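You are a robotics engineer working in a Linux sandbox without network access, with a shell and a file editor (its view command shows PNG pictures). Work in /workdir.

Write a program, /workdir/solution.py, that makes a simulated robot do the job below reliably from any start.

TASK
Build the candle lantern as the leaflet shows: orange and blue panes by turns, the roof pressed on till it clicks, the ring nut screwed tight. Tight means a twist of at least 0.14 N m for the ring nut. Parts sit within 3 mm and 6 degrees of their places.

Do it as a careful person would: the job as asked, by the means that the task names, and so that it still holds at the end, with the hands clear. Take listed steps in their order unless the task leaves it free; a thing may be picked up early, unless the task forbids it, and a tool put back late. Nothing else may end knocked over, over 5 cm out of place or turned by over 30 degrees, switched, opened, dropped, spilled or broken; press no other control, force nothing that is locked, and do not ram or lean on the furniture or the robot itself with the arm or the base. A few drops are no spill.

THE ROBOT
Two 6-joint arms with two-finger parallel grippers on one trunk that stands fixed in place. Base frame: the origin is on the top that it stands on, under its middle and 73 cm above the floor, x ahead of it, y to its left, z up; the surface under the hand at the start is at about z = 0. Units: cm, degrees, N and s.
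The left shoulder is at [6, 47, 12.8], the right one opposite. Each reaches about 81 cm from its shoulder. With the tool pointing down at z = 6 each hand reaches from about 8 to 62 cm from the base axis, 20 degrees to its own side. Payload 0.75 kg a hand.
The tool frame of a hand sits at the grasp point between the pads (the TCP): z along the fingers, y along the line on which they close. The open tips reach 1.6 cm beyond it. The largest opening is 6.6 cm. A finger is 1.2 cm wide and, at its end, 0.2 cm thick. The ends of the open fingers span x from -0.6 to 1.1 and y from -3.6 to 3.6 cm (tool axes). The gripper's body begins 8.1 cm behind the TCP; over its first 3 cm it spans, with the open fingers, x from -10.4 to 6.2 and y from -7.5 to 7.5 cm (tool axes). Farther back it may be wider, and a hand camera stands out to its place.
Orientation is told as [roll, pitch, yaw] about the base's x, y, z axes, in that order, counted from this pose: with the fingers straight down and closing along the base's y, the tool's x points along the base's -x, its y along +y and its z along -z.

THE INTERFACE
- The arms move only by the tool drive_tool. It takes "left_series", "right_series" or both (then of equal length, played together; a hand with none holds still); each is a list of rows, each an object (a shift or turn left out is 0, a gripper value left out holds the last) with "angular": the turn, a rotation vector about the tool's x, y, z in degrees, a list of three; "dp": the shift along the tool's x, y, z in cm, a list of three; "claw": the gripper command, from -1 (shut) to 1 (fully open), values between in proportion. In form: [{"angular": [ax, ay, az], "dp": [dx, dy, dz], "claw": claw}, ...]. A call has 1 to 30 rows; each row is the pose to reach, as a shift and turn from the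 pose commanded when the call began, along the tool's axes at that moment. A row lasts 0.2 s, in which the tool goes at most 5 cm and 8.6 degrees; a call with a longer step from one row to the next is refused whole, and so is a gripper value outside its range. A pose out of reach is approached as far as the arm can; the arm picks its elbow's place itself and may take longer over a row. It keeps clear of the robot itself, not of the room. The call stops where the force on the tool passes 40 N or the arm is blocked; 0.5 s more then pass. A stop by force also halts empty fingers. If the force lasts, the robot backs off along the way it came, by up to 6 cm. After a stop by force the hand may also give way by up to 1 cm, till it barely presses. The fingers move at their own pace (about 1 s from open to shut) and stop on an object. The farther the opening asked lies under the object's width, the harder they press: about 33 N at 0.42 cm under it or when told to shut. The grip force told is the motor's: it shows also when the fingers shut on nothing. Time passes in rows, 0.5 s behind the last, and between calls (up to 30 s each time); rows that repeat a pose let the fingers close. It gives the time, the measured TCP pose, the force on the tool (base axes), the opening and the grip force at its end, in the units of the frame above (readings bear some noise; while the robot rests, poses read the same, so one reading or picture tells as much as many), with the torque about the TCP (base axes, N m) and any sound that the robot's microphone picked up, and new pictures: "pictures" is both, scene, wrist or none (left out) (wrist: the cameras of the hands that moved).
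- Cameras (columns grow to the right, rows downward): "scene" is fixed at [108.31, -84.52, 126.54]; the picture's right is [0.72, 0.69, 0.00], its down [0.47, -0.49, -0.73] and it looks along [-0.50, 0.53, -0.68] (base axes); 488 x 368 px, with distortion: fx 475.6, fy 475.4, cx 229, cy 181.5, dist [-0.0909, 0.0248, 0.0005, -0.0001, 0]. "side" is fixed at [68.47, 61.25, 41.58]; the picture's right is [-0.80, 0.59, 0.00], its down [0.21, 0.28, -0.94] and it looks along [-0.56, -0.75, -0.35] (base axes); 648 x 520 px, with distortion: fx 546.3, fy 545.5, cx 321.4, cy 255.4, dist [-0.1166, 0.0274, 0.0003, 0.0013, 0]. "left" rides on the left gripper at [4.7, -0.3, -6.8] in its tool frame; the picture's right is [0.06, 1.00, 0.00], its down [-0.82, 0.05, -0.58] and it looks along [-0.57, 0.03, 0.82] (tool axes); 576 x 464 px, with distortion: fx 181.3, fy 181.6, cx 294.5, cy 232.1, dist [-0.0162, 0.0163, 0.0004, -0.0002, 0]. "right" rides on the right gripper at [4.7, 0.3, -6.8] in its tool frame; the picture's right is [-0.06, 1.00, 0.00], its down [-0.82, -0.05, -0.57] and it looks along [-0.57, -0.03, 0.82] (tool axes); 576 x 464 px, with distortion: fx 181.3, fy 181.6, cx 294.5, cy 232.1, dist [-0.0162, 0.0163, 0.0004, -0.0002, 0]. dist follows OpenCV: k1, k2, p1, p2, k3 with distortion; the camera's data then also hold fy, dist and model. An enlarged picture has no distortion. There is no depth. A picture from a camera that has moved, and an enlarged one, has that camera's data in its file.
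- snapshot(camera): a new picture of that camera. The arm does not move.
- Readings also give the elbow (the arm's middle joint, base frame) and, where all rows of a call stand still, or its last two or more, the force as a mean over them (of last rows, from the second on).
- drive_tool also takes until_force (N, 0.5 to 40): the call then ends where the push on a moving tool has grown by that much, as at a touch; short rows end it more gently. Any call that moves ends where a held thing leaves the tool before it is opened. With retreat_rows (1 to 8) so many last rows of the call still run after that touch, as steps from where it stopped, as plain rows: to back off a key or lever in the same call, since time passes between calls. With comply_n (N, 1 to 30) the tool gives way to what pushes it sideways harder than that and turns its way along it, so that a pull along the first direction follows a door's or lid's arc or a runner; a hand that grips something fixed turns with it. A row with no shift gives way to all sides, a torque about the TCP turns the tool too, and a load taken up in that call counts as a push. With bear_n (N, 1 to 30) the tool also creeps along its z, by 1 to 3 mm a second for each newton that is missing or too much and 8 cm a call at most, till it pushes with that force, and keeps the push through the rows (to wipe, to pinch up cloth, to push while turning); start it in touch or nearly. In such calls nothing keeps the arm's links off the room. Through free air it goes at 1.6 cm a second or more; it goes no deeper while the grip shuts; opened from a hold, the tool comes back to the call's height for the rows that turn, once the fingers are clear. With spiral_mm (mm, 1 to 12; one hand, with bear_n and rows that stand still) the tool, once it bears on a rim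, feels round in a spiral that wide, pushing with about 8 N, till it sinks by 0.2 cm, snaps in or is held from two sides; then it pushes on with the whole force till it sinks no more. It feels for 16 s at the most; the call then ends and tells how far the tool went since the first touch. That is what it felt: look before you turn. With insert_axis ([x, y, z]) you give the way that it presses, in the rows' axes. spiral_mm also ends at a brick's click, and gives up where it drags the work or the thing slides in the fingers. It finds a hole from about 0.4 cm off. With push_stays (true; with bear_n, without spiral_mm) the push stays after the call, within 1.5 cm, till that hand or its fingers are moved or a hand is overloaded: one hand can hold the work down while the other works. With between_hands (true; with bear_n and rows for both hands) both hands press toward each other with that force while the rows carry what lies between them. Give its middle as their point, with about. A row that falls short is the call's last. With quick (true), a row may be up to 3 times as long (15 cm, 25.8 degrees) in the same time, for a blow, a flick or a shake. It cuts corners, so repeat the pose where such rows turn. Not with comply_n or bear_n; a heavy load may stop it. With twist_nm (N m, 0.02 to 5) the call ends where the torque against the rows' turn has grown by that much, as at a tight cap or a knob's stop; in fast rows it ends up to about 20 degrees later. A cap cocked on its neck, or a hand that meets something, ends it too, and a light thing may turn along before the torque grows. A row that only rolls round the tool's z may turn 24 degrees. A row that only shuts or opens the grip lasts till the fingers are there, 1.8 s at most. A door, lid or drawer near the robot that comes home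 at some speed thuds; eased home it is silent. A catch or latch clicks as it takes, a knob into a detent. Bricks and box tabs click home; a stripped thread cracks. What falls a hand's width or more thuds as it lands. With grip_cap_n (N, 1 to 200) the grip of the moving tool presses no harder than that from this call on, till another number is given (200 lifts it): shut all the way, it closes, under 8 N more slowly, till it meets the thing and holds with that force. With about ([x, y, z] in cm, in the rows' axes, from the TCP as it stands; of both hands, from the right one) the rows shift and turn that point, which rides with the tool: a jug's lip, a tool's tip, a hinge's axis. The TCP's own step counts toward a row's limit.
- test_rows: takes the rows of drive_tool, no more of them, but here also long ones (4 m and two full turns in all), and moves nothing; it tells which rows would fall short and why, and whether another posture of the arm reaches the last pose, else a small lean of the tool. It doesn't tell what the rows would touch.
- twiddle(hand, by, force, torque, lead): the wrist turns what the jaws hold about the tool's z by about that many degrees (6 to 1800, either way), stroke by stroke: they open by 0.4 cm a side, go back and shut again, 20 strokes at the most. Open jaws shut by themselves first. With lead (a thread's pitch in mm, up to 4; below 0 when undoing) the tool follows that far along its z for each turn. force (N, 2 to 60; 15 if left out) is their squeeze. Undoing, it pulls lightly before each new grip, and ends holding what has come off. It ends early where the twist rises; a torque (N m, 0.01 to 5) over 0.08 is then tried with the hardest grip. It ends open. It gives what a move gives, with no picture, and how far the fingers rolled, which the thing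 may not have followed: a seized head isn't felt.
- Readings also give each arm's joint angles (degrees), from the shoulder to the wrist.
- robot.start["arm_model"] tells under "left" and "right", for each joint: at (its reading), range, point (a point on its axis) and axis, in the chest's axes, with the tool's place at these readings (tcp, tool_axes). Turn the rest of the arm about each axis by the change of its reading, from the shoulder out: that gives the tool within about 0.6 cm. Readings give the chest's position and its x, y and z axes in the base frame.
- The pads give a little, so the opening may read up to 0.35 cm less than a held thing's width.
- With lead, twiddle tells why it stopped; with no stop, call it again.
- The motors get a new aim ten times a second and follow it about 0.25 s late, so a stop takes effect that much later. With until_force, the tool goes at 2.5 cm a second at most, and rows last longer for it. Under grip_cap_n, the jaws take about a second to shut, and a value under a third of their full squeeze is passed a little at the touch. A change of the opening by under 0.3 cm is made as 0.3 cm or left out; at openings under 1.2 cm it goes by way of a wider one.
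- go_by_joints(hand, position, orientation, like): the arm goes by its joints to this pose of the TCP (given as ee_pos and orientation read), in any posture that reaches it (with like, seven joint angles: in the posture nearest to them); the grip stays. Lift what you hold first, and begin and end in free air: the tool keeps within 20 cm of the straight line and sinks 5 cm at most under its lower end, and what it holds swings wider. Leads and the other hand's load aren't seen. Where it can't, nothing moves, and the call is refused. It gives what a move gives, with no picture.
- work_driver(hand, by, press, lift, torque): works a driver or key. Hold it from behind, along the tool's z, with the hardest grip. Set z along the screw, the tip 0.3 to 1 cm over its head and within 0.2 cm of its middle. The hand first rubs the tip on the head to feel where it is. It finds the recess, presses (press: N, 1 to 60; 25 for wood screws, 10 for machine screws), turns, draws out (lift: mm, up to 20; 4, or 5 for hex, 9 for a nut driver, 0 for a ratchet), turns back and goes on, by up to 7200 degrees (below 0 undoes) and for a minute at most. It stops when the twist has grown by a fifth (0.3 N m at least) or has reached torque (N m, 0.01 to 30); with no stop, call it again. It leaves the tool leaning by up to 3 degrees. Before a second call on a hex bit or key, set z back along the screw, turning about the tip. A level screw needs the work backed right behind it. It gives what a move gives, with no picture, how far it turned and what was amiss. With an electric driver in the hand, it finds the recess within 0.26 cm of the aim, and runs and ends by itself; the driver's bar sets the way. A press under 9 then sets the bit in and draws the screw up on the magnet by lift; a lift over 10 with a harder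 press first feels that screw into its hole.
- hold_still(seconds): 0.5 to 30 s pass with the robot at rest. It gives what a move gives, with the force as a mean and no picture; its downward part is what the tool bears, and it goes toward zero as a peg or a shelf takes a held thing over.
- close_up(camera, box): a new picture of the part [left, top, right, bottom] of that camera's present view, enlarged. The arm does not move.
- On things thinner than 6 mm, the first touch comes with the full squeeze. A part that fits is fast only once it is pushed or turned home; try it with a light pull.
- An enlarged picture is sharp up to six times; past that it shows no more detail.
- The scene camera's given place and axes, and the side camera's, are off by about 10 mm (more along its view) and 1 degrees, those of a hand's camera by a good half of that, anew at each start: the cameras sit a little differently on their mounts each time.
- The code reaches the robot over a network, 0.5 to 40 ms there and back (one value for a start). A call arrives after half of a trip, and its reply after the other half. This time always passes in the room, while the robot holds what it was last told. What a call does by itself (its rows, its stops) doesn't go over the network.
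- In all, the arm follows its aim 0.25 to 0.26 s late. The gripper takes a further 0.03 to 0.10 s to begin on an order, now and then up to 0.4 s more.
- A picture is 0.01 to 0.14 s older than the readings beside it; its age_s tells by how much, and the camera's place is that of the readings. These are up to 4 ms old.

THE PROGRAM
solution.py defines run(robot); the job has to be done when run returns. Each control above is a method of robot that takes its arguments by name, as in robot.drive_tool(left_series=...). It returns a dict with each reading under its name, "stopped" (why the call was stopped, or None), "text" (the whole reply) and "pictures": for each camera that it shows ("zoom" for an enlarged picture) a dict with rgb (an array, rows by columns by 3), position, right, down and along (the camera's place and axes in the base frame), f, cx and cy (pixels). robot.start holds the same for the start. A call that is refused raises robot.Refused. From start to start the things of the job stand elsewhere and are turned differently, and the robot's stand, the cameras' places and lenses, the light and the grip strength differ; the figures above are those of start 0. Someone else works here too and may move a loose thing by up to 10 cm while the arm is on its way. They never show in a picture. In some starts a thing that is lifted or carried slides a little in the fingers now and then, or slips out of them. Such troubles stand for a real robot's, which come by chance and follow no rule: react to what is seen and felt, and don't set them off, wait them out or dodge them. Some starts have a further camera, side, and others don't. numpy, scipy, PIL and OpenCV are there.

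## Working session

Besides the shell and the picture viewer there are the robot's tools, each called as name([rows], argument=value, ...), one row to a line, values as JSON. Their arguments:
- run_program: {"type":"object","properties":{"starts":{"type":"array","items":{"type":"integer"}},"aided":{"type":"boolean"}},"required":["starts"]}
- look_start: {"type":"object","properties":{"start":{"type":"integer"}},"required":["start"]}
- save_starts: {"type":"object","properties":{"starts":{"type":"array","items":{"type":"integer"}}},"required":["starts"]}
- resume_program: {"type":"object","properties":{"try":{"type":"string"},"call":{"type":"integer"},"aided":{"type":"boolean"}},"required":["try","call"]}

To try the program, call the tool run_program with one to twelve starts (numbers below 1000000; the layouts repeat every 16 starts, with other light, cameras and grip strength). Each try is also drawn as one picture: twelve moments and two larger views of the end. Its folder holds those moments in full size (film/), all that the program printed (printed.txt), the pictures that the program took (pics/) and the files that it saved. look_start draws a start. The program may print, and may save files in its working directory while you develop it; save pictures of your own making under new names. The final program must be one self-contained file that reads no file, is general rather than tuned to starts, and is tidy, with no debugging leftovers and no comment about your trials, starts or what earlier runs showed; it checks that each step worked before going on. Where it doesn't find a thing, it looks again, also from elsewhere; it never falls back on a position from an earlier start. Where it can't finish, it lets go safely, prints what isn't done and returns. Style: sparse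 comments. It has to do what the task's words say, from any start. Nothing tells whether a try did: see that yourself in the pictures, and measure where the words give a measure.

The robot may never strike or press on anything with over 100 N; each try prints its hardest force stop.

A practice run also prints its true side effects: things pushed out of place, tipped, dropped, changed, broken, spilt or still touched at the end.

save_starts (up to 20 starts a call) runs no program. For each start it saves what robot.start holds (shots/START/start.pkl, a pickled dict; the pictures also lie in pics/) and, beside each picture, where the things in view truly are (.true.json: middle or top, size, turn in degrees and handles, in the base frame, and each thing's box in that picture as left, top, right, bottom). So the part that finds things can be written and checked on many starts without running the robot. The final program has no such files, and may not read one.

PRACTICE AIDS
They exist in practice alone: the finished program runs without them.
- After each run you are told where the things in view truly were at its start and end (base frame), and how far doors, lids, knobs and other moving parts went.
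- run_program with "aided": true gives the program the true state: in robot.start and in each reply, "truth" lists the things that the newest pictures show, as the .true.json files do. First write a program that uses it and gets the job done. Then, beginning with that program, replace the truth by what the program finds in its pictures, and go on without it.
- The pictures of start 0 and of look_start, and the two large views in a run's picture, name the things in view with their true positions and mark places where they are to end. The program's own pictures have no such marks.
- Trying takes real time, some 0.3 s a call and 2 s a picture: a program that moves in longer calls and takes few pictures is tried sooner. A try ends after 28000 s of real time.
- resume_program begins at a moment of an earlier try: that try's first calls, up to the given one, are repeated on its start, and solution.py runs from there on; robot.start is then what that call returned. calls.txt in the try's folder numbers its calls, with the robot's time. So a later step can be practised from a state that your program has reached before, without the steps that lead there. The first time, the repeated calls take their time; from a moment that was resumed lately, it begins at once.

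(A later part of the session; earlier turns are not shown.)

run_program(starts=[116,117,118,119,120,121], aided=true)

```text
start 116: the program ran to its end; ended at 1246 s after 794 calls; force stops 0; side effects: none; picture: runs/034_start116/film.png
truly, at the start (base frame, cm): lantern frame middle [17.8, -0.2, 5.8], turned -94.0 degrees; candle holder middle [6.4, -24.0, 2.6], turned 57.0 degrees; short candle middle [25.5, 13.6, 2.9], turned -166.0 degrees; orange pane middle [18.8, -27.6, 5.6], turned 180.0 degrees; orange pane middle [18.8, -23.6, 5.6], turned 180.0 degrees; orange pane middle [18.8, -19.6, 5.6], turned 180.0 degrees; blue pane middle [22.5, 24.1, 5.6], turned 169.0 degrees; blue pane middle [23.2, 28.0, 5.6], turned 169.0 degrees; blue pane middle [24.0, 32.0, 5.6], turned 169.0 degrees; lantern roof middle [-2.1, 17.7, 4.2], turned 93.0 degrees; ring nut middle [4.2, -15.3, 1.4], turned 96.0 degrees; pane holder middle [23.2, 27.9, 1.3], turned 79.0 degrees; pane holder middle [18.8, -23.5, 1.3], turned 90.0 degrees
truly, at the end (base frame, cm): lantern frame middle [19.2, 1.7, 5.8], turned -93.0 degrees; candle holder middle [19.2, 1.7, 4.0], turned 20.0 degrees; short candle middle [19.2, 1.7, 7.7], turned 81.0 degrees; orange pane middle [16.0, -3.1, 6.4], turned -34.0 degrees; orange pane middle [16.7, 6.8, 6.4], turned -153.0 degrees; orange pane middle [24.9, 1.2, 6.4], turned -93.0 degrees; blue pane middle [21.8, -3.5, 6.4], turned 27.0 degrees; blue pane middle [13.5, 1.9, 6.4], turned -93.0 degrees; blue pane middle [22.3, 6.5, 6.4], turned 146.0 degrees; lantern roof middle [19.2, 1.7, 14.9], turned 147.0 degrees; ring nut middle [19.2, 1.7, 20.6], turned 88.0 degrees; pane holder middle [23.2, 28.0, 1.3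], turned 77.0 degrees; pane holder middle [18.8, -23.5, 1.3], turned 90.0 degrees
DROP candle holder from [  9.  -14.   18.3] -> [([9.0, -13.7, 2.6], [0.0, 5.2], 0)] c84 v28
Trying again: slip.
   at c84 v28 [('r', [9.2, -13.9, 18.5], 0.0, 'candle holder')]
DROP candle from [24.6 11.7 16.2] -> [([29.1, 11.5, 1.1], [-0.3, 2.5], 90)] c148 v40
Trying again: slip.
   at c148 v40 [('l', [24.5, 11.5, 16.3], 0.0, 'candle'), ('r', [30.2, -41.2, 25.9], 3.52, None)]
WICK v46 [ 1.   -0.04  0.  ]
DROP orange pane from [ 20.8 -17.1  26.5] -> [([30.6, -11.4, 3.0], [0.0, 5.9], 90)] c287 v66
Trying again: slip.
   at c287 v66 [('r', [20.8, -17.0, 26.6], 0.0, 'orange pane')]
DROP blue pane from [23.6 16.2 24.4] -> [([24.8, 16.1, 0.2], [0.0, 0.3], 90)] c438 v93
Trying again: slip.
   at c438 v93 [('l', [23.7, 15.9, 24.5], 0.0, 'blue pane')]
DROP ring nut from [  2.2 -15.5  14.4] -> [([-7.0, -16.8, 0.9], [-1.2, 3.1], 109)] c598 v121
Trying again: slip.
   at c598 v121 [('l', [30.8, 41.1, 26.2], 4.47, None), ('r', [2.2, -15.4, 14.9], 0.0, 'ring nut')]
The lantern is built.
survey c43 v16 | take_stock c67 v27 | ['orange pane 0.5 0', 'orange pane 0.5 0', 'orange pane 0.5 0', 'rack 0.6 0'] | <thud c81> | holder c131 v39 | <thud c145> | candle c228 v57 | orange c271 v65 | <thud c284> | orange c329 v75 | orange c378 v84 | blue c422 v92 | <thud c435> | blue c482 v102 | blue c544 v113 | <snap c577> | roof c580 v119 | <thud c595> | ng nut c790 v133 cpu 53

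start 117: the program ran to its end; ended at 1453 s after 858 calls; force stops 0; side effects: lamp candle on the floor; picture: runs/034_start117/film.png
truly, at the start (base frame, cm): lantern frame middle [14.6, 4.9, 5.8], turned 91.0 degrees; candle holder middle [18.0, -10.3, 2.6], turned 155.0 degrees; short candle middle [28.9, 5.9, 2.9], turned 14.0 degrees; orange pane middle [24.7, -30.6, 5.6], turned -146.0 degrees; orange pane middle [22.5, -27.3, 5.6], turned -146.0 degrees; orange pane middle [20.3, -24.0, 5.6], turned -146.0 degrees; blue pane middle [27.5, 24.8, 5.6], turned -170.0 degrees; blue pane middle [26.8, 28.7, 5.6], turned -170.0 degrees; blue pane middle [26.1, 32.6, 5.6], turned -170.0 degrees; lantern roof middle [-1.0, 21.0, 4.2], turned 90.0 degrees; ring nut middle [10.4, -8.1, 1.4], turned 115.0 degrees; pane holder middle [22.4, -27.2, 1.3], turned 124.0 degrees; pane holder middle [26.8, 28.6, 1.3], turned 100.0 degrees
truly, at the end (base frame, cm): 
DROP candle holder from [15.7 -2.5 24.4] -> [] c90 v31
Trying again: slip.
   at c90 v31 [('r', [15.6, -2.5, 24.1], 0.0, 'candle holder')]
FAILED the candle holder is not to be found c169 v64
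DROP candle from [23.2  5.1 19.5] -> [] c186 v65
Trying again: slip.
   at c186 v65 [('l', [23.1, 5.2, 19.6], 0.0, 'candle')]
FAILED the candle is not to be found c288 v108
DROP orange pane from [ 26.5 -29.5  26.1] -> [] c320 v111
Trying again: slip.
   at c320 v111 [('r', [26.6, -29.3, 26.1], 0.0, 'orange pane')]
DROP blue pane from [24.8 31.6 22.1] -> [] c548 v152
Trying again: slip.
   at c548 v152 [('l', [24.7, 31.5, 22.2], 0.0, 'blue pane')]
FAILED the blue pane is not to be found c618 v181
DROP ring nut from [ 8.6 -9.4 11.1] -> [] c669 v190
Trying again: slip.
   at c669 v190 [('l', [30.7, 41.5, 26.1], 4.48, None), ('r', [8.6, -9.3, 11.4], 0.0, 'ring nut')]
The lantern is built.
survey c42 v16 | take_stock c73 v30 | ['blue pane 0.5 -1', 'rack 0.5 -1'] | <thud c87> | holder c169 v64 | <thud c183> | candle c288 v108 | <thud c301> | <thud c317> | orange c360 v120 | orange c393 v126 | orange c459 v137 | blue c504 v145 | blue c532 v151 | <thud c545> | blue c618 v181 | <snap c648> | roof c651 v188 | ng nut c854 v202 cpu 72

start 118: the program ran to its end; ended at 1437 s after 986 calls; force stops 0; side effects: none; picture: runs/034_start118/film.png
truly, at the start (base frame, cm): lantern frame middle [27.9, -11.5, 5.8], turned 171.0 degrees; candle holder middle [-8.2, -17.4, 2.6], turned -171.0 degrees; short candle middle [24.7, 2.0, 2.9], turned 125.0 degrees; orange pane middle [6.5, -29.6, 5.6], turned 173.0 degrees; orange pane middle [7.0, -25.6, 5.6], turned 173.0 degrees; orange pane middle [7.5, -21.6, 5.6], turned 173.0 degrees; blue pane middle [14.6, 17.3, 5.6], turned 148.0 degrees; blue pane middle [16.7, 20.7, 5.6], turned 148.0 degrees; blue pane middle [18.9, 24.1, 5.6], turned 148.0 degrees; lantern roof middle [-3.0, 14.8, 4.2],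 turned 92.0 degrees; ring nut middle [14.2, 3.3, 1.4], turned 147.0 degrees; pane holder middle [16.7, 20.6, 1.3], turned 58.0 degrees; pane holder middle [7.0, -25.5, 1.3], turned 83.0 degrees
truly, at the end (base frame, cm): lantern frame middle [23.0, -3.6, 5.8], turned 176.0 degrees; candle holder middle [23.0, -3.6, 4.0], turned 85.0 degrees; short candle middle [23.0, -3.6, 7.7], turned -38.0 degrees; orange pane middle [15.5, -37.1, 0.2], turned -136.0 degrees; orange pane middle [22.5, -9.3, 6.4], turned -4.0 degrees; orange pane middle [28.1, -1.1, 6.4], turned 116.0 degrees; blue pane middle [27.7, -6.7, 6.4], turned 56.0 degrees; blue pane middle [17.8, -6.1, 6.4], turned 116.0 degrees; blue pane middle [23.5, 2.2, 6.4], turned 176.0 degrees; lantern roof middle [23.0, -3.6, 14.9], turned 175.0 degrees; ring nut middle [17.4, 13.7, 1.1], turned 102.0 degrees; pane holder middle [16.6, 20.8, 1.3], turned 57.0 degrees; pane holder middle [7.1, -25.5, 1.3], turned 83.0 degrees
], 90)]
Trying again: no room to grasp the orange pane.
   at c503 v106 []
RAKE False c509 [ 15.6 -36.9   0.3] -> [ 15.6 -36.9   0.3] [([15.5, -37.1, 0.2], [0.0, 0.3], 90)]
Trying again: no room to grasp the orange pane.
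   at c512 v108 []
RAKE False c518 [ 15.6 -36.9   0.2] -> [ 15.6 -36.9   0.2] [([15.5, -37.1, 0.2], [0.0, 0.3], 90)]
Trying again: no room to grasp the orange pane.
   at c521 v110 []
RAKE False c527 [ 15.6 -36.9   0.3] -> [ 15.6 -36.9   0.3] [([15.5, -37.1, 0.2], [0.0, 0.3], 90)]
Trying again: no room to grasp the orange pane.
FAILED no room to grasp the orange pane c530 v112
DROP blue pane from [26.  16.1 23.7] -> [([31.7, 23.9, 0.2], [0.0, 0.3], 90)] c593 v121
Trying again: slip.
   at c593 v121 [('l', [26.2, 15.9, 23.7], 0.0, 'blue pane')]
RAKE True c632 [31.7 24.3  0.6] -> [33.1 32.1  0.6] [([32.9, 29.7, 0.2], [0.0, 0.3], 90)]
Trying again: the blue pane is not where it was.
   at c644 v130 [('l', [35.6, 34.9, 8.0], 0.0, None)]
DROP ring nut from [16.9  2.2 16.4] -> [([17.4, 13.7, 1.1], [-1.1, 3.4], 99)] c788 v154
Trying again: slip.
   at c788 v154 [('l', [31.1, 41.4, 26.1], 6.0, None), ('r', [16.8, 2.1, 16.6], 0.0, 'ring nut')]
Trying again: no room to grasp the ring nut.
   at c816 v159 [('l', [24.7, -1.1, 20.7], 4.92, None), ('r', [30.9, -40.5, 26.3], 0.99, None)]
Trying again: no room to grasp the ring nut.
   at c846 v163 [('l', [31.1, 41.6, 26.7], 4.89, None), ('r', [24.5, -1.5, 21.6], 5.91, None)]
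Trying again: no room to grasp the ring nut.
   at c874 v167 [('l', [30.9, 41.6, 26.4], 4.89, None), ('r', [23.9, -2.4, 21.4], 6.0, None)]
Trying again: no room to grasp the ring nut.
   at c900 v171 [('l', [31.1, 41.6, 26.2], 4.89, None), ('r', [23.9, -2.3, 21.5], 5.97, None)]
Trying again: no room to grasp the ring nut.
   at c929 v175 [('l', [30.9, 41.6, 26.2], 4.89, None), ('r', [23.1, -3.3, 21.3], 5.97, None)]
Trying again: no room to grasp the ring nut.
   at c957 v179 [('l', [31.0, 41.5, 26.8], 4.89, None), ('r', [23.0, -3.3, 21.7], 5.91, None)]
Trying again: no room to grasp the ring nut.
FAILED no room to grasp the ring nut c983 v183
Giving up: no room to grasp the ring nut. Not done: the ring nut.
survey c42 v16 | take_stock c68 v28 | ['blue pane 0.5 0', 'blue pane 0.5 0', 'rack 0.5 0'] | holder c207 v51 | <thud c219> | candle c333 v76 | <thud c360> | orange c420 v90 | orange c450 v96 | orange c530 v112 | blue c577 v120 | blue c632 v130 | blue c719 v143 | <snap c754> | roof c757 v150 | <thud c785> | ng nut c983 v183 cpu 79

start 119: the program ran to its end; ended at 1420 s after 925 calls; force stops 0; side effects: none; picture: runs/034_start119/film.png
truly, at the start (base frame, cm): lantern frame middle [19.0, 0.2, 5.8], turned -83.0 degrees; candle holder middle [13.8, -20.1, 2.6], turned -16.0 degrees; short candle middle [31.1, 1.8, 2.9], turned -155.0 degrees; orange pane middle [27.1, -24.2, 5.6], turned -170.0 degrees; orange pane middle [26.4, -20.2, 5.6], turned -170.0 degrees; orange pane middle [25.7, -16.3, 5.6], turned -170.0 degrees; blue pane middle [15.7, 20.4, 5.6], turned 147.0 degrees; blue pane middle [17.9, 23.8, 5.6], turned 147.0 degrees; blue pane middle [20.1, 27.1, 5.6], turned 147.0 degrees; lantern roof middle [-1.3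, 25.5, 4.2], turned 92.0 degrees; ring nut middle [5.6, -11.2, 1.4], turned 26.0 degrees; pane holder middle [26.4, -20.1, 1.3], turned 100.0 degrees; pane holder middle [17.8, 23.7, 1.3], turned 57.0 degrees
truly, at the end (base frame, cm): lantern frame middle [19.0, -4.2, 5.8], turned -76.0 degrees; candle holder middle [19.0, -4.3, 4.0], turned 124.0 degrees; short candle middle [45.9, 5.3, 1.1], turned -139.0 degrees; orange pane middle [14.9, -0.1, 6.4], turned -136.0 degrees; orange pane middle [17.5, -9.7, 6.4], turned -16.0 degrees; orange pane middle [24.6, -2.9, 6.4], turned -76.0 degrees; blue pane middle [23.0, -8.3, 6.4], turned 44.0 degrees; blue pane middle [21.4, 25.2, 6.9], turned 149.0 degrees; blue pane middle [20.6, 28.1, 5.6], turned 149.0 degrees; lantern roof middle [19.0, -4.2, 14.9], turned 165.0 degrees; ring nut middle [3.0, -5.7, 2.5], turned -163.0 degrees; pane holder middle [18.6, 24.8, 1.3], turned 59.0 degrees; pane holder middle [26.4, -20.2, 1.3], turned 101.0 degrees
andle holder')]
DROP candle from [27.2 -3.9 24.7] -> [([45.9, 5.3, 1.1], [-0.2, 2.4], 90)] c169 v47
Trying again: slip.
   at c169 v47 [('r', [27.2, -3.9, 24.8], 0.0, 'candle')]
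FAILED the candle is not to be found c254 v82
DROP orange pane from [ 26.8 -22.4  28.7] -> [([37.0, -21.2, 0.2], [0.0, 0.3], 90)] c285 v85
Trying again: slip.
   at c285 v85 [('r', [26.8, -22.2, 28.8], 0.0, 'orange pane')]
DROP blue pane from [18.5 21.8 25.3] -> [([21.0, 24.4, 6.8], [2.2, 11.3], 27)] c496 v135
Trying again: slip.
   at c496 v135 [('l', [18.5, 21.6, 25.5], 0.0, 'blue pane')]
FAILED the blue pane is not to be found c576 v168
Trying again: the fingers missed the blue pane.
   at c587 v169 [('l', [20.0, 27.5, 10.5], 1.22, None)]
Trying again: the blue pane is not where it was.
   at c602 v172 [('l', [20.0, 27.8, 16.9], 2.15, None)]
Trying again: the blue pane is not where it was.
   at c615 v175 [('l', [19.9, 27.9, 16.9], 2.05, None)]
FAILED the blue pane is not to be found c691 v207
DROP ring nut from [ 4.8 -9.8 11.1] -> [([3.0, -5.7, 2.5], [0.0, 4.9], 0)] c743 v216
Trying again: slip.
   at c743 v216 [('l', [30.0, 40.7, 26.4], 4.49, None), ('r', [4.8, -9.8, 11.4], 0.0, 'ring nut')]
Trying again: no room to grasp the ring nut.
   at c774 v221 [('l', [19.1, -0.5, 21.1], 5.91, None), ('r', [31.0, -40.4, 26.6], 2.24, None)]
Trying again: no room to grasp the ring nut.
   at c800 v225 [('l', [19.2, -1.7, 21.5], 6.01, None), ('r', [31.0, -40.6, 26.5], 2.28, None)]
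Trying again: no room to grasp the ring nut.
   at c824 v229 [('l', [30.0, 40.9, 26.2], 6.01, None), ('r', [19.0, -2.9, 21.6], 2.31, None)]
Trying again: no room to grasp the ring nut.
   at c848 v233 [('l', [29.8, 41.0, 26.2], 6.01, None), ('r', [19.0, -3.7, 21.6], 2.31, None)]
Trying again: no room to grasp the ring nut.
   at c872 v237 [('l', [29.9, 40.9, 26.4], 6.01, None), ('r', [18.8, -4.9, 21.6], 2.31, None)]
Trying again: no room to grasp the ring nut.
   at c896 v241 [('l', [29.8, 41.0, 26.3], 6.01, None), ('r', [18.8, -5.7, 21.5], 2.31, None)]
Trying again: no room to grasp the ring nut.
FAILED no room to grasp the ring nut c920 v245
Giving up: no room to grasp the ring nut. Not done: the ring nut.
survey c45 v16 | take_stock c75 v30 | ['roof 0.5 -1'] | <thud c88> | holder c154 v46 | <thud c166> | candle c254 v82 | <thud c282> | orange c360 v111 | orange c391 v117 | orange c439 v126 | blue c481 v134 | <thud c493> | blue c576 v168 | blue c691 v207 | <snap c723> | roof c726 v214 | ng nut c920 v245 cpu 78

start 120: the program ran to its end; ended at 1505 s after 961 calls; force stops 0; side effects: none; picture: runs/034_start120/film.png
truly, at the start (base frame, cm): lantern frame middle [26.3, 1.5, 5.8], turned -46.0 degrees; candle holder middle [5.3, -23.9, 2.6], turned 36.0 degrees; short candle middle [13.4, 23.1, 2.9], turned -123.0 degrees; orange pane middle [20.6, -30.4, 5.6], turned -171.0 degrees; orange pane middle [20.0, -26.4, 5.6], turned -171.0 degrees; orange pane middle [19.3, -22.5, 5.6], turned -171.0 degrees; blue pane middle [21.5, 20.9, 5.6], turned -174.0 degrees; blue pane middle [21.1, 24.9, 5.6], turned -174.0 degrees; blue pane middle [20.7, 28.9, 5.6], turned -174.0 degrees; lantern roof middle [-4.1, 26.8, 4.2], turned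 -5.0 degrees; ring nut middle [10.2, 2.2, 1.4], turned -143.0 degrees; pane holder middle [19.9, -26.3, 1.3], turned 99.0 degrees; pane holder middle [21.1, 24.7, 1.3], turned 96.0 degrees
truly, at the end (base frame, cm): lantern frame middle [26.2, 3.5, 5.8], turned -45.0 degrees; candle holder middle [26.2, 3.5, 4.0], turned -177.0 degrees; short candle middle [26.3, 3.6, 7.7], turned -152.0 degrees; orange pane middle [24.7, 9.0, 6.4], turned 15.0 degrees; orange pane middle [22.2, -0.6, 6.4], turned -45.0 degrees; orange pane middle [31.7, 1.9, 6.4], turned -105.0 degrees; blue pane middle [20.7, 4.9, 6.4], turned -105.0 degrees; blue pane middle [27.7, -2.1, 6.4], turned -165.0 degrees; blue pane middle [30.2, 7.6, 6.4], turned 135.0 degrees; lantern roof middle [26.2, 3.5, 14.9], turned 14.0 degrees; ring nut middle [26.2, 3.5, 20.6], turned -76.0 degrees; pane holder middle [19.9, -26.4, 1.3], turned 99.0 degrees; pane holder middle [21.0, 25.0, 1.3], turned 96.0 degrees
DROP candle holder from [  6.  -21.1  12.4] -> [([12.9, -20.2, 1.6], [-0.7, 3.8], 93)] c155 v55
Trying again: slip.
   at c155 v55 [('l', [31.5, 39.9, 26.3], 2.01, None), ('r', [6.1, -20.8, 12.6], 0.0, 'candle holder')]
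DROP candle from [14.1 23.1 17.5] -> [([13.5, 23.3, 2.9], [0.0, 5.8], 0)] c236 v70
Trying again: slip.
   at c236 v70 [('l', [14.2, 23.1, 17.9], 0.0, 'candle')]
DROP orange pane from [ 21.7 -25.5  25.7] -> [([28.9, -23.9, 0.2], [0.0, 0.3], 90)] c314 v84
Trying again: slip.
   at c314 v84 [('l', [31.3, 39.8, 26.2], 2.92, None), ('r', [21.7, -25.3, 25.8], 0.0, 'orange pane')]
RAKE True c394 [ 28.8 -24.3   0.4] -> [ 32.8 -31.3   0.4] [([32.1, -29.8, 0.2], [0.0, 0.3], 90)]
Trying again: the orange pane is not where it was.
   at c406 v101 [('r', [32.2, -34.5, 7.9], 0.0, None)]
Trying again: the right arm stopped in row 7 (right hand): the held thing left the tool; the commanded pose is now the measured one.
   at c444 v107 [('r', [34.3, -16.5, 16.0], 0.0, 'orange pane')]
DROP blue pane from [22.  20.8 19.8] -> [] c536 v122
Trying again: slip.
   at c536 v122 [('l', [22.1, 20.8, 20.1], 0.0, 'blue pane')]
Trying again: the left arm stopped in row 9 (left hand): the held thing left the tool; the commanded pose is now the measured one.
   at c612 v138 [('l', [22.0, 20.7, 20.7], 0.0, 'blue pane')]
DROP ring nut from [17.4  0.8 22.2] -> [([12.4, 6.3, 1.3], [-1.1, 3.6], 95)] c766 v165
Trying again: slip.
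   at c766 v165 [('l', [31.6, 40.0, 26.4], 5.92, None), ('r', [17.4, 0.8, 22.3], 0.0, 'ring nut')]
The lantern is built.
survey c54 v20 | take_stock c124 v52 | ['frame 5.7 0', 'roof 0.7 0', 'candle 0.7 0', 'blue pane 0.6 1', 'blue pane 0.7 1', 'blue pane 0.7 1', 'rack 0.7 1'] | holder c221 v69 | <thud c233> | candle c285 v81 | orange c366 v95 | orange c394 v101 | <thud c444> | orange c509 v119 | blue c575 v131 | blue c603 v137 | blue c685 v152 | <snap c732> | roof c735 v161 | <thud c763> | ng nut c957 v177 cpu 63

start 121: the program ran to its end; ended at 1266 s after 823 calls; force stops 0; side effects: none; picture: runs/034_start121/film.png
truly, at the start (base frame, cm): lantern frame middle [27.5, -6.3, 5.8], turned 75.0 degrees; candle holder middle [-4.6, -17.8, 2.6], turned -134.0 degrees; short candle middle [31.2, 9.2, 2.9], turned -54.0 degrees; orange pane middle [23.4, -28.9, 5.6], turned -155.0 degrees; orange pane middle [21.7, -25.3, 5.6], turned -155.0 degrees; orange pane middle [20.0, -21.6, 5.6], turned -155.0 degrees; blue pane middle [16.4, 16.1, 5.6], turned -161.0 degrees; blue pane middle [15.0, 19.8, 5.6], turned -161.0 degrees; blue pane middle [13.7, 23.6, 5.6], turned -161.0 degrees; lantern roof middle [-0.3, 15.1, 4.2], turned 85.0 degrees; ring nut middle [2.0, -17.2, 1.4], turned -104.0 degrees; pane holder middle [21.7, -25.2, 1.3], turned 115.0 degrees; pane holder middle [15.1, 19.7, 1.3], turned 109.0 degrees
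truly, at the end (base frame, cm): lantern frame middle [19.5, 4.6, 5.8], turned 71.0 degrees; candle holder middle [-0.8, -21.8, 1.6], turned -150.0 degrees; short candle middle [19.5, 4.6, 5.9], turned 88.0 degrees; orange pane middle [15.3, 0.9, 6.4], turned -49.0 degrees; orange pane middle [18.3, 10.3, 6.4], turned 11.0 degrees; orange pane middle [24.9, 2.8, 6.4], turned -109.0 degrees; blue pane middle [16.3, 16.5, 5.6], turned -161.0 degrees; blue pane middle [23.8, 8.5, 6.4], turned -49.0 degrees; blue pane middle [14.1, 6.4, 6.4], turned -109.0 degrees; lantern roof middle [19.5, 4.6, 14.9], turned 70.0 degrees; ring nut middle [19.5, 4.6, 20.6], turned -109.0 degrees; pane holder middle [21.7, -25.3, 1.3], turned 114.0 degrees; pane holder middle [15.0, 20.1, 1.3], turned 109.0 degrees
DROP candle holder from [ -2.4 -17.2  21.9] -> [([-0.8, -21.8, 1.6], [-0.7, 3.8], 93)] c88 v32
Trying again: slip.
   at c88 v32 [('r', [-2.2, -17.0, 22.1], 0.0, 'candle holder')]
Trying again: no room to grasp the candle holder.
   at c116 v37 [('r', [14.7, -1.7, 15.6], 5.4, None)]
Trying again: no room to grasp the candle holder.
   at c126 v39 [('r', [1.6, -27.7, 20.5], 5.4, None)]
Trying again: no room to grasp the candle holder.
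   at c136 v41 [('r', [1.2, -24.6, 19.1], 5.4, None)]
Trying again: no room to grasp the candle holder.
   at c146 v43 [('r', [1.1, -25.4, 18.3], 5.4, None)]
Trying again: no room to grasp the candle holder.
   at c156 v45 [('r', [3.2, -27.2, 19.1], 5.4, None)]
Trying again: no room to grasp the candle holder.
   at c166 v47 [('r', [1.0, -24.2, 15.5], 5.4, None)]
Trying again: no room to grasp the candle holder.
FAILED no room to grasp the candle holder c176 v49
DROP candle from [26.3  4.  20.6] -> [([24.3, 18.1, 1.1], [-0.2, 2.4], 90)] c193 v50
Trying again: slip.
   at c193 v50 [('l', [26.2, 3.8, 20.7], 0.0, 'candle'), ('r', [7.0, -28.1, 19.1], 5.4, None)]
WICK v56 [-0.99  0.15  0.  ]
DROP orange pane from [ 22.9 -23.2  25.9] -> [([34.6, -19.7, 0.2], [0.0, 0.3], 90)] c316 v74
Trying again: slip.
   at c316 v74 [('r', [23.0, -23.0, 26.0], 0.0, 'orange pane')]
DROP blue pane from [16.3 16.  19.8] -> [] c433 v95
Trying again: slip.
   at c433 v95 [('l', [16.4, 15.9, 20.2], 0.0, 'blue pane'), ('r', [31.2, -41.7, 25.9], 2.02, None)]
FAILED the blue pane is not to be found c509 v125
DROP ring nut from [  4.8 -16.7  11.4] -> [([2.5, -16.5, 0.9], [-1.3, 3.2], 109)] c634 v150
Trying again: slip.
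   at c634 v150 [('l', [30.6, 40.5, 26.4], 4.5, None), ('r', [4.9, -16.6, 11.8], 0.0, 'ring nut')]
The lantern is built.
survey c40 v16 | take_stock c73 v31 | ['candle 0.5 0', 'orange pane 0.5 0', 'orange pane 0.5 0', 'orange pane 0.5 0', 'rack 0.5 0'] | <thud c85> | holder c176 v49 | <thud c190> | candle c272 v67 | orange c300 v73 | <thud c313> | orange c356 v83 | orange c405 v92 | blue c509 v125 | blue c541 v131 | blue c583 v141 | <snap c614> | roof c617 v148 | <thud c631> | ng nut c819 v162 cpu 57
```

```bash
cd /workdir && cat src/f_hand.py src/g_scene.py
```

```text
# ---------------------------------------------------------------- one arm with its hand and camera

OPEN = 6.6
BASE_DOUBT = np.array([0.35, 0.35, 0.1, 0.04, 0.04, 0.04])
JOINT_DOUBT = np.array([1.2, 0.35, 0.35, 2.5, 2.0, 2.2])
MOUNT_DOUBT = np.array([0.55, 0.55, 1.2, 0.55, 0.55, 0.45])
WOBBLE = np.array([0.06, 0.06, 0.06, 0.14, 0.14, 0.14])
SHOULDER, ROLL = np.eye(6)[[1, 5]]
STOP_SCATTER = np.array([0.06, 0.22, 0.12, 0.12, 0.12, 0.15])


class Trouble(Exception):
    """A step did not go as meant; `thing` is what should be looked at before it is tried again."""

    def __init__(self, message, thing=None):
        super().__init__(message)
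        self.thing = thing


class Stopped(Trouble):
    """The robot ended a move early."""


class Missing(Trouble):
    def __init__(self, thing):
        super().__init__(f'the {thing.name} is not where it was', thing)


class Lost(Trouble):
    """A thing is nowhere to be seen."""


class Hand:
    """Joint angles are those that the robot reads; poses are the calibrated ones."""

    def __init__(self, robot, side, belief, sounds):
        self.robot, self.sounds, self.side, self.sign = robot, sounds, side, 1 if side == 'left' else -1
        self.arm = Kinematics((6, 47 * self.sign, 12.8))
        self.base = Unknown(belief, np.eye(4), BASE_DOUBT)
        self.offsets = Unknown(belief, np.zeros(6), JOINT_DOUBT)
        self.mount = Unknown(belief, np.eye(4), MOUNT_DOUBT)
        self.wobble = Unknown(belief, np.eye(4), WOBBLE)
        self.held = self.other = self.q = None
        self.claw, self.width = 1.0, 0.0
        self.take(robot.start)
        self.aim, self.rest = self.q, self.arm.inverse(pose((31, 41 * self.sign, 26), down(-13 * self.sign)))
        self.first = View(robot.start['pictures'][side])
        self.lens, self.cast = inv(self.arm.forward(self.q)) @ self.first.read, table_colour(self.first)

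    def take(self, reply):
        angles = Rotation.from_euler('xyz', reply[self.side + '_orientation'], degrees=True)
        T = pose(reply[self.side + '_ee_pos'], angles.as_matrix() @ DOWN)
        self.posture = list(reply[self.side + '_joint angles'])
        joints = np.delete(self.posture, 2) * [-self.sign, 1, 1, -self.sign, 1, -self.sign]
        q = self.arm.inverse(T)
        self.stand(q if q is not None and np.abs(q - joints).max() < 1 else joints)
        self.opening = reply[self.side + '_grip_width']
        self.force, self.torque = np.array(reply[self.side + '_wrist_force']), np.array(reply[self.side + '_torque'])

    def stand(self, q):
        """What calibration leaves unexplained fades as the arm leaves a posture."""
        if self.q is not None:
            keep = np.exp(-norm(q - self.q) / 25)
            self.wobble.value = screw(keep * unscrew(self.wobble.value))
            self.wobble.loosen(WOBBLE * np.sqrt(1 - keep ** 2), keep=keep)
        self.q = q

    def forget_calibration(self):
        for unknown, doubt in ((self.base, BASE_DOUBT), (self.offsets, JOINT_DOUBT), (self.mount, MOUNT_DOUBT)):
            unknown.loosen(doubt, keep=0.0)

    def pose_at(self, q):
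        return self.base.value @ self.arm.forward(q + self.offsets.value) @ self.wobble.value

    @property
    def pose(self):
        return self.pose_at(self.q)

    def twists(self, q):
        _, points, axes = self.arm.chain(q + self.offsets.value)
        return np.c_[np.radians(np.cross(points, axes)), axes].T

    def linearised(self, q=None):
        q = self.q if q is None else q
        T = self.pose_at(q)
        return T, self.base.jacobian(np.eye(6)) + self.offsets.jacobian(self.twists(q)) + self.wobble.jacobian(adjoint(T))

    def eye(self, q=None):
        T, J = self.linearised(q)
        T = T @ self.lens @ self.mount.value
        return T, J + self.mount.jacobian(adjoint(T))

    def joints_for(self, T, bend=16.0):
        """Joint angles for a pose, or None if it is too near a joint's end or a singular posture."""
        q = self.arm.inverse(inv(self.base.value) @ T @ inv(self.wobble.value))
        if q is None:
            return None
        q = q - self.offsets.value
        inside = (q > JOINT_RANGE[:, 0] + 4).all() and (q < JOINT_RANGE[:, 1] - 4).all()
        return q if inside and q[2] > UPPER_ARM_LEAN + bend and q[4] > 18 else None

    def line(self, start, end, step=1.0):
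        """Joint angles along a straight move, or None."""
        d = unscrew(inv(start) @ end)
        shares = np.linspace(0, 1, 2 + int(max(norm(d[:3]), norm(d[3:]) / 5) / step))
        path = [self.joints_for(start @ screw(d * s), bend=10.0) for s in shares]
        if any(q is None for q in path) or np.abs(np.diff(path, axis=0)).max() > 40:
            return None

    def body(self, q=None, opening=None):
        """Fingers, palm, forearm and upper arm as (solid, pose)."""
        q = self.q if q is None else q
        T, (_, points, axes) = self.pose_at(q), self.arm.chain(q + self.offsets.value)
        links = [(LINK, pose(end, np.c_[way, axes[2], np.cross(way, axes[2])]))
                 for end, way in ((points[3], axes[3]), (points[2], (points[2] - points[1]) / UPPER_ARM))]
        return [(fingers(round(self.opening if opening is None else opening, 1)), T), (PALM, T)] + links

    def command_for(self, q, way):
        """Soft joints sag and stick: the command that brings them to q when they move this way (-1, 0, 1)."""
        points = self.arm.chain(q)[1] - self.arm.shoulder
        load = 0.075 * norm(points[2, :2]) + 0.105 * norm(points[3, :2])
        sag = np.array([0, 0.35 + 0.176 * load, 0.265, 0, 0.06, 0])
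        friction = np.array([0.13, 0.575 + 0.084 * load, 0.485, 0.18, 0.26, 0.24])
        return q - sag + friction * way

    def send(self, commands, **options):
        """Play joint commands as rows of tool poses."""
        commands = [np.asarray(q, float) for q in commands]
        while commands:
            origin, rows, last = inv(self.arm.forward(self.aim)), [], self.aim
            while commands and len(rows) < 30:
                step = unscrew(inv(self.arm.forward(last)) @ self.arm.forward(commands[0]))
                if norm(step[:3]) > 4.8 or norm(step[3:]) > 8.0:
                    commands.insert(0, (last + commands[0]) / 2)
                    continue
                d = unscrew(origin @ self.arm.forward(commands[0]))
                if norm(d[3:]) > 150:
                    break
                rows.append({'dp': d[:3].tolist(), 'angular': d[3:].tolist(), 'claw': self.claw})
                last = commands.pop(0)
            self.call(self.robot.drive_tool, last, **{self.side + '_series': rows}, **options)

    def call(self, control, aim, **arguments):
        try:
            reply = control(**arguments)
        except self.robot.Refused as refusal:
            raise Trouble(f'the {self.side} arm refused: {refusal}') from None
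        self.take(reply)
        self.sounds += [line for line in reply['text'].splitlines() if line.startswith('heard')]
        stop = reply['stopped'] or np.abs(aim - self.q).max() > 6 and norm(self.force) < 12 and 'fell short'
        self.aim = self.q if stop else aim
        if stop:
            raise Stopped(f'the {self.side} arm {stop}')

    def synchronise(self):
        """Make the commanded pose known again. The hand must be in free air."""
        q = self.command_for(self.q, 0)
        T = self.arm.forward(q)
        angles = Rotation.from_matrix(T[:3, :3] @ DOWN).as_euler('xyz', degrees=True)
        self.call(self.robot.go_by_joints, q, hand=self.side, position=T[:3, 3].tolist(), orientation=angles.tolist(),
                  like=self.posture)

    def follow(self, path, speed=3.5, **options):
        """Go along joint waypoints, easing in and out; speed is in cm a row."""
        path = np.vstack([self.q, path])
        path = np.vstack([np.linspace(a, b, 2 + int(np.abs(b - a).max() / 4))[:-1] for a, b in zip(path, path[1:])]
                         + [path[-1]])
        poses = [self.arm.forward(q) for q in path]
        steps = np.array([unscrew(inv(a) @ b) for a, b in zip(poses, poses[1:])])
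        rows = np.max([norm(steps[:, :3], axis=1) / speed, norm(steps[:, 3:], axis=1) / 7.5,
                       np.abs(np.diff(path, axis=0)).max(1) / 10], axis=0)
        marks = np.r_[0, np.cumsum(rows + 1e-6)]
        count = int(marks[-1]) + 3
        pace = np.cumsum(np.minimum(np.minimum(np.arange(1, count + 1), np.arange(count, 0, -1)), 2.5))
        commands, anchor, way = [], self.q, np.zeros(6)
        for mark in pace / pace[-1] * marks[-1]:
            q = np.array([np.interp(mark, marks, column) for column in path.T])
            moved = np.abs(q - anchor) > 0.08
            way, anchor = np.where(moved, np.sign(q - anchor), way), np.where(moved, q, anchor)
            commands.append(self.command_for(q, way))
        self.send(commands + commands[-1:], **options)

    def slide(self, T, speed=1.5, **options):
        path = self.line(self.pose, T)
        if path is None:
            raise Trouble(f'the {self.side} arm cannot reach')
        self.follow(path[1:], speed, **options)

    def settle(self, T, tip=(0, 0, 0), tolerance=(0.05, 0.05, 0.25, 0.8, 0.8, 0.8), tries=12, up=Z):
        """Nudge as few joints as will do, till the point `tip` of the hand is where the pose T puts it."""
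        extra, scale = np.zeros((6, 2)), np.diag(tolerance)
        scale[:3, 2] = up * tolerance[2]
        for _ in range(tries):
            here = apply(self.pose, tip)
            error = np.linalg.solve(scale, np.r_[apply(T, tip) - here, rotvec(T @ inv(self.pose))])
            if norm(error) < 1.5:
                break
            J = np.linalg.solve(scale, adjoint(pose(-here)) @ self.twists(self.q))
            best, step = np.inf, None
            for chosen in map(np.array, product((False, True), repeat=6)):
                if chosen.any():
                    trial = np.zeros(6)
                    A = J[:, chosen]
                    trial[chosen] = np.linalg.solve(A.T @ A + 0.05 * np.eye(chosen.sum()), A.T @ error)
                    trial = np.sign(trial) * np.maximum(np.abs(trial), 1.5 * STOP_SCATTER)
                    cost = norm(error - J @ trial) ** 2 + 0.5 * norm(A * STOP_SCATTER[chosen]) ** 2
                    if cost < best:
                        best, step = cost, trial
            before, way, side = self.q, np.sign(step), (step > 0).astype(int)
            self.send([self.command_for(before + step, way) + way * extra[range(6), side]] * 2)
            gone = (self.q - before) * way
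            short = np.where(gone < 0.04, np.minimum(np.abs(step), STOP_SCATTER), 0.6 * (np.abs(step) - gone))
            extra[range(6), side] += np.where(way != 0, np.clip(short, -0.4, 0.4), 0)

    def rise(self, height):
        """Go straight up, as far of the way as the arm reaches."""
        for share in (1.0, 0.7, 0.4):
            path = self.line(self.pose, pose(Z * height * share) @ self.pose)
            if path is not None:
                return self.follow(path[1:], 1.5)

    def dip(self, T, tip, before=0.45, beyond=0.65):
        """Line up over the pose T, then go down through it by the shoulder alone, so that the other joints stay put."""
        way = (adjoint(pose(-apply(T, tip))) @ self.twists(self.q))[:3, 1]
        self.settle(pose(before * way / way[2]) @ T, tip, up=way / way[2])
        start, goal = self.q, T[2, 3] - beyond
        step = SHOULDER * (goal - self.pose[2, 3]) / way[2]
        for extra in (0.0, 0.35, 0.7, 1.05):
            self.send([self.command_for(start + step * s, SHOULDER) + SHOULDER * extra for s in (0.5, 1, 1)])
            if self.pose[2, 3] < goal + 0.2 or self.force[2] > 10:
                break
        self.relax()

    def relax(self):
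        self.send([self.command_for(self.q, 0)] * 2)

    def press(self, done, limit):
        """Bear down, little by little, till done() or up to a force. Tells whether it is done."""
        start, roll = self.pose, ROLL * (self.aim - self.q)
        depth = 0.3
        while depth < 6 and not done() and self.force[2] < limit:
            q = self.joints_for(pose(-Z * depth) @ start, bend=5.0)
            if q is None:
                break
            self.send([self.command_for(q, SHOULDER) + roll] * 3)
            depth += 0.35 if self.force[2] < 28 else 0.15
        return done()

    def wind(self, roll):
        """Roll the wrist to this angle. Tells whether a growing twist stopped it."""
        angles = np.linspace(0, roll - self.aim[5], 2 + int(abs(roll - self.aim[5]) / 5))[1:]
        try:
            self.send(self.aim + np.outer(angles, ROLL), twist_nm=0.12)
        except Stopped:
            if norm(self.force) > 30:
                raise
            return True
        return False

    @property
    def twist(self):
        return -self.torque @ self.arm.forward(self.q)[:3, 2]

    def grip(self, opening):
        self.claw = float(np.clip(opening / 3.3 - 1, -1, 1))
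        self.relax()
        for _ in range(4):
            before = self.opening
            self.send([self.aim] * 2)
            if abs(self.opening - before) < 0.03:
                break

    @property
    def gripping(self):
        """Whether the shut fingers have something of the expected width between them."""
        return max(self.width - 0.45, 0.05) < self.opening < self.width + 0.35

    def pixels(self, points, q=None):
        """Where points lie in the camera's whole picture."""
        return self.first.project(apply(inv(self.eye(q)[0]), points))

    def look(self, points=None):
        """A picture, enlarged to show these points if any are given."""
        if points is None:
            return self.view(self.robot.snapshot(camera=self.side)['pictures'][self.side])
        size = np.array([self.first.width, self.first.height])
        pixels = np.clip(self.pixels(points), 0, size)
        half = size / 2 * np.clip(((np.ptp(pixels, axis=0) + 16) / size).max(), 1 / 6, 0.95)
        middle = np.clip((pixels.min(0) + pixels.max(0)) / 2, half, size - half)
        box = np.r_[middle - half, middle + half].round().astype(int).tolist()
        return self.view(self.robot.close_up(camera=self.side, box=box)['pictures']['zoom'])

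    def view(self, picture):
        view = View(picture, self.cast)
        view.hand, view.q, view.opening, view.other = self, self.q, self.opening, self.other.body()
        return view


# ---------------------------------------------------------------- the bench: seeing things and moving among them

UNTOUCHED = (0.03, 0.03, 0.01, 0.05, 0.05, 0.2)
NUDGED = (0.3, 0.3, 0.02, 0.1, 0.1, 2.5)
ROUGH = (1.5, 1.5, 0.03, 0.15, 0.15, 8.0)
STAR = np.vstack([np.eye(3), -np.eye(3)])
EDGE_BIAS, FIT_BIAS = 0.04, np.array([0.02, 0.02, 0.02, 0.1, 0.1, 0.1])


class Bench:
    def __init__(self, robot):
        self.belief = belief = Belief()
        self.sounds = []
        self.hands = self.left, self.right = [Hand(robot, side, belief, self.sounds) for side in ('left', 'right')]
        self.left.other, self.right.other = self.right, self.left
        self.things = [Thing(belief, kind) for kind in KINDS]
        self.frame, self.roof, self.holder, self.nut, self.candle = self.things
        self.panes, self.racks = {}, {}
        for colour in ('orange', 'blue'):
            self.panes[colour] = [Thing(belief, Kind(colour + ' pane', colour, PANE, PANE, PANE_RESTS)) for _ in range(3)]
            self.racks[colour] = Thing(belief, Kind('rack', None, RACK, RACK, []))
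            self.things += [*self.panes[colour], self.racks[colour]]
            for k, pane in enumerate(self.panes[colour]):
                pane.slot = pose((0, PANE_PITCH * (k - 1), RACK_FLOOR))
        self.stand_in = Thing(belief, KINDS[0])
        self.random, self.setbacks, self.spent = np.random.default_rng(0), 0, []

    # ---- seeing

    def screens(self, view, thing):
        """A test for points that are hidden or have the thing's own colour behind them.

        It takes the points and the thing's pose in the camera's axes; what is fitted to the thing goes along with it.
        """
        hand, eye = view.hand, view.hand.eye(view.q)[0]
        others = [(t, 4 if t.colour == thing.colour else 1) for t in self.things if t.found and t is not thing]
        fixed = [(*part, 1) for part in hand.body(view.q, view.opening)[:1] + view.other + FIXED[:1]]
        fixed += [(t.shape, t.pose, depth) for t, depth in others if t.parent is not thing]
        fixed = [(solid, inv(T) @ eye, depth) for solid, T, depth in fixed]

        def hidden(points, seen):
            result = np.zeros(len(points), bool)
            riding = [(t.shape, inv(seen @ t.place.value), depth) for t, depth in others if t.parent is thing]
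            for solid, T, depth in fixed + riding:
                rays, middle = points @ T[:3, :3].T, solid.middle - T[:3, 3]
                near = norm(np.cross(rays, middle), axis=1) < solid.radius * norm(rays, axis=1)
                if near.any():
                    result[near] |= solid.hides(T[:3, 3], apply(T, depth * points[near]))
            return result
        return hidden

    def match(self, thing, view):
        """Fit the thing's outline in a view. Gives the fit, its surprise and the arguments for the update."""
        T, spread, H = self.belief.predict(view.hand.eye(view.q), thing.linearised())
        shape, hidden = thing.shape, self.screens(view, thing)
        middle, about = apply(T, shape.middle), adjoint(pose(shape.middle))
        depth = np.r_[middle @ T[:3, :3], 0, 0, 0] * EDGE_BIAS / shape.radius
        spread = spread + about @ (np.diag(FIT_BIAS ** 2) + np.outer(depth, depth)) @ about.T
        centred = np.linalg.solve(about, np.linalg.solve(about, spread).T)
        sideways = np.cross(middle @ T[:3, :3] / norm(middle), np.eye(3))
        scale = view.f / max(middle[2], 3.0)
        turning = np.radians(np.sqrt(np.trace(centred[3:, 3:]))) * shape.radius * scale
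        reach = 2.2 * np.hypot(np.sqrt(np.trace(sideways @ centred[:3, :3] @ sideways.T)) * scale, turning)
        fit = fit_outline(view, shape, T, thing.colour, hidden, T, spread, min(reach, 45))
        if fit.share < 0.85 and reach > 25:
            start = overlap_shift(view, shape, T, view.colour(thing.colour), 1.5 * reach)[0]
            other = fit_outline(view, shape, start, thing.colour, hidden, T, spread, np.clip(turning, 15, 35))
            fit = other if other.share > fit.share + 0.03 else fit
        shift = unscrew(inv(T) @ fit.pose)
        return fit, np.sqrt(shift @ np.linalg.solve(spread, shift)), (H, spread, shift, fit.information)

    def observe(self, thing, view, *doubts):
        """Correct the belief by a view, allowing for each of the doubts in turn till the outline fits."""
        for doubt in doubts or [np.zeros(6)]:
            before = self.belief.covariance.copy()
            thing.doubt(doubt)
            fit, surprise, update = self.match(thing, view)
            if fit.share > 0.68 and surprise < 6:
                self.belief.update(*update)
                return True
            self.belief.covariance = before
        return False

    def shows(self, view, thing, points, colour):
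        """How much of a colour the picture has at each of these points of a thing that can be seen."""
        T = inv(view.hand.eye(view.q)[0]) @ thing.pose
        points = apply(T, points)
        pixels = view.project(points)
        return sample(view.colour(colour), pixels[None])[0][view.inside(pixels) & ~self.screens(view, thing)(points, T)]

    def in_sight(self, hand, q, points, solids):
        """The share of the points that the camera would see from a posture."""
        eye = hand.eye(q)[0][:3, 3]
        solids = solids + hand.body(q, OPEN)[:1] + FIXED[:1]
        hidden = np.any([solid.hides(apply(inv(T), eye), apply(inv(T), points)) for solid, T in solids], axis=0)
        return np.mean(hand.first.inside(hand.pixels(points, q), 10) & ~hidden)

    def sight(self, hand, thing, *doubts):
        return self.observe(thing, self.look_at(hand, thing, margin=1.5), *doubts)

    def look_at(self, hand, *things, margin=0.8):
        points = np.vstack([apply(t.pose, t.bulk.points) for t in things])
        return hand.look((points[:, None] + margin * STAR).reshape(-1, 3))

    # ---- moving

    @property
    def floor(self):
        """The hands stay above any thing whose place is not known."""
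        return max([0] + [t.bulk.points[:, 2].max() + 1 for t in self.things if not t.found and t.colour])

    def obstacles(self, hand, ignore=()):
        other = hand.other
        solids = FIXED + (other.body() if other not in ignore else [])
        return solids + [(t.bulk, t.pose) for t in self.things if t.found and t is not hand.held and t not in ignore]

    def clearance(self, hand, q, obstacles, opening=None, table=True, enough=6.0):
        parts = hand.body(q, opening)[:3]
        if hand.held:
            parts.append((hand.held.bulk, parts[0][1] @ hand.held.place.value))
        least = enough
        for part, T in parts:
            points, middle = apply(T, part.skin), apply(T, part.middle)
            if table or part is PALM:
                least = min(least, points[:, 2].min() - (self.floor if table else 0))
            for solid, S in obstacles:
                centre = apply(S, solid.middle)
                if norm(centre - middle) < solid.radius + part.radius + least:
                    near = points[norm(points - centre, axis=1) < solid.radius + max(least, 0)]
                    if len(near):
                        least = min(least, solid.distance(apply(inv(S), near)).min())
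        return least

    def route(self, hand, goal, margin=2.5):
        """Joint waypoints to the goal that keep clear of everything known, or None."""
        obstacles = self.obstacles(hand)
        ends = [(q, self.clearance(hand, q, obstacles)) for q in (hand.q, goal)]
        lever = np.array([0.8, 0.8, 0.6, 0.35, 0.35, 0.18])

        @lru_cache(maxsize=None)
        def free(a, b):
            a, b, share = np.array(a), np.array(b), 0.0
            while share <= 1:
                q = a + (b - a) * share
                need = min([margin] + [gap - 0.25 + 0.2 * norm((q - end) * lever) for end, gap in ends])
                gap = self.clearance(hand, q, obstacles)
                if gap < need:
                    return False
                share += max(gap - need, 0.7) / max(norm((b - a) * lever), 1e-3)
            return True

        def raised(q):
            T = hand.pose_at(q)
            inward = toward(q[0] + 180)
            options = [q] + [hand.joints_for(pose(Z * up + inward * back) @ T)
                             for up, back in ((4, 0), (8, 0), (11, 1), (9, 5), (15, 0), (15, 7), (21, 4), (21, 12))]
            return [q for q in options if q is not None]

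        detours = [None] + [np.r_[hand.rest[0] - hand.sign * swing, hand.rest[1:5], (hand.q[5] + goal[5]) / 2]
                            for swing in (0, 25, 50)]
        paths = [[hand.q, a] + ([] if via is None else [via]) + [b, goal]
                 for a in raised(hand.q) for via in detours for b in raised(goal)]
        paths.sort(key=lambda path: norm(np.diff(path, axis=0) * lever, axis=1).sum())
        return next((path[1:] for path in paths if all(free(tuple(a), tuple(b)) for a, b in zip(path, path[1:]))), None)

    def go(self, hand, goal):
        other = hand.other
        crowded = other.held is None and self.clearance(hand, goal, other.body(), table=False) < 3
        path = None if crowded else self.route(hand, goal)
        if path is None:
            away = norm(other.q - other.rest) > 10 and self.route(other, other.rest)
            if away:
                other.follow(away)
            path = self.route(hand, goal) or self.route(hand, goal, margin=1.2)
        if path is None:
            raise Trouble(f'no free way for the {hand.side} arm')
        hand.follow(path)

    def park(self, hand):
        if norm(hand.q - hand.rest) > 10:
            self.go(hand, hand.rest)

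    def vantage(self, hand, point, distance, azimuth, elevation, lean=(0, 0, 0)):
        """Joint angles that put the camera there, with the point in the free part of its picture."""
        eye = point + distance * (np.cos(np.radians(elevation)) * toward(azimuth) + np.sin(np.radians(elevation)) * Z)
        bearing = 90 - elevation
        R = down(azimuth + 180) @ turn(Y, np.clip(bearing, 35, 58) - bearing) @ turn(lean, 1)
        return hand.joints_for(pose(eye - R @ hand.lens[:3, 3], R))
```

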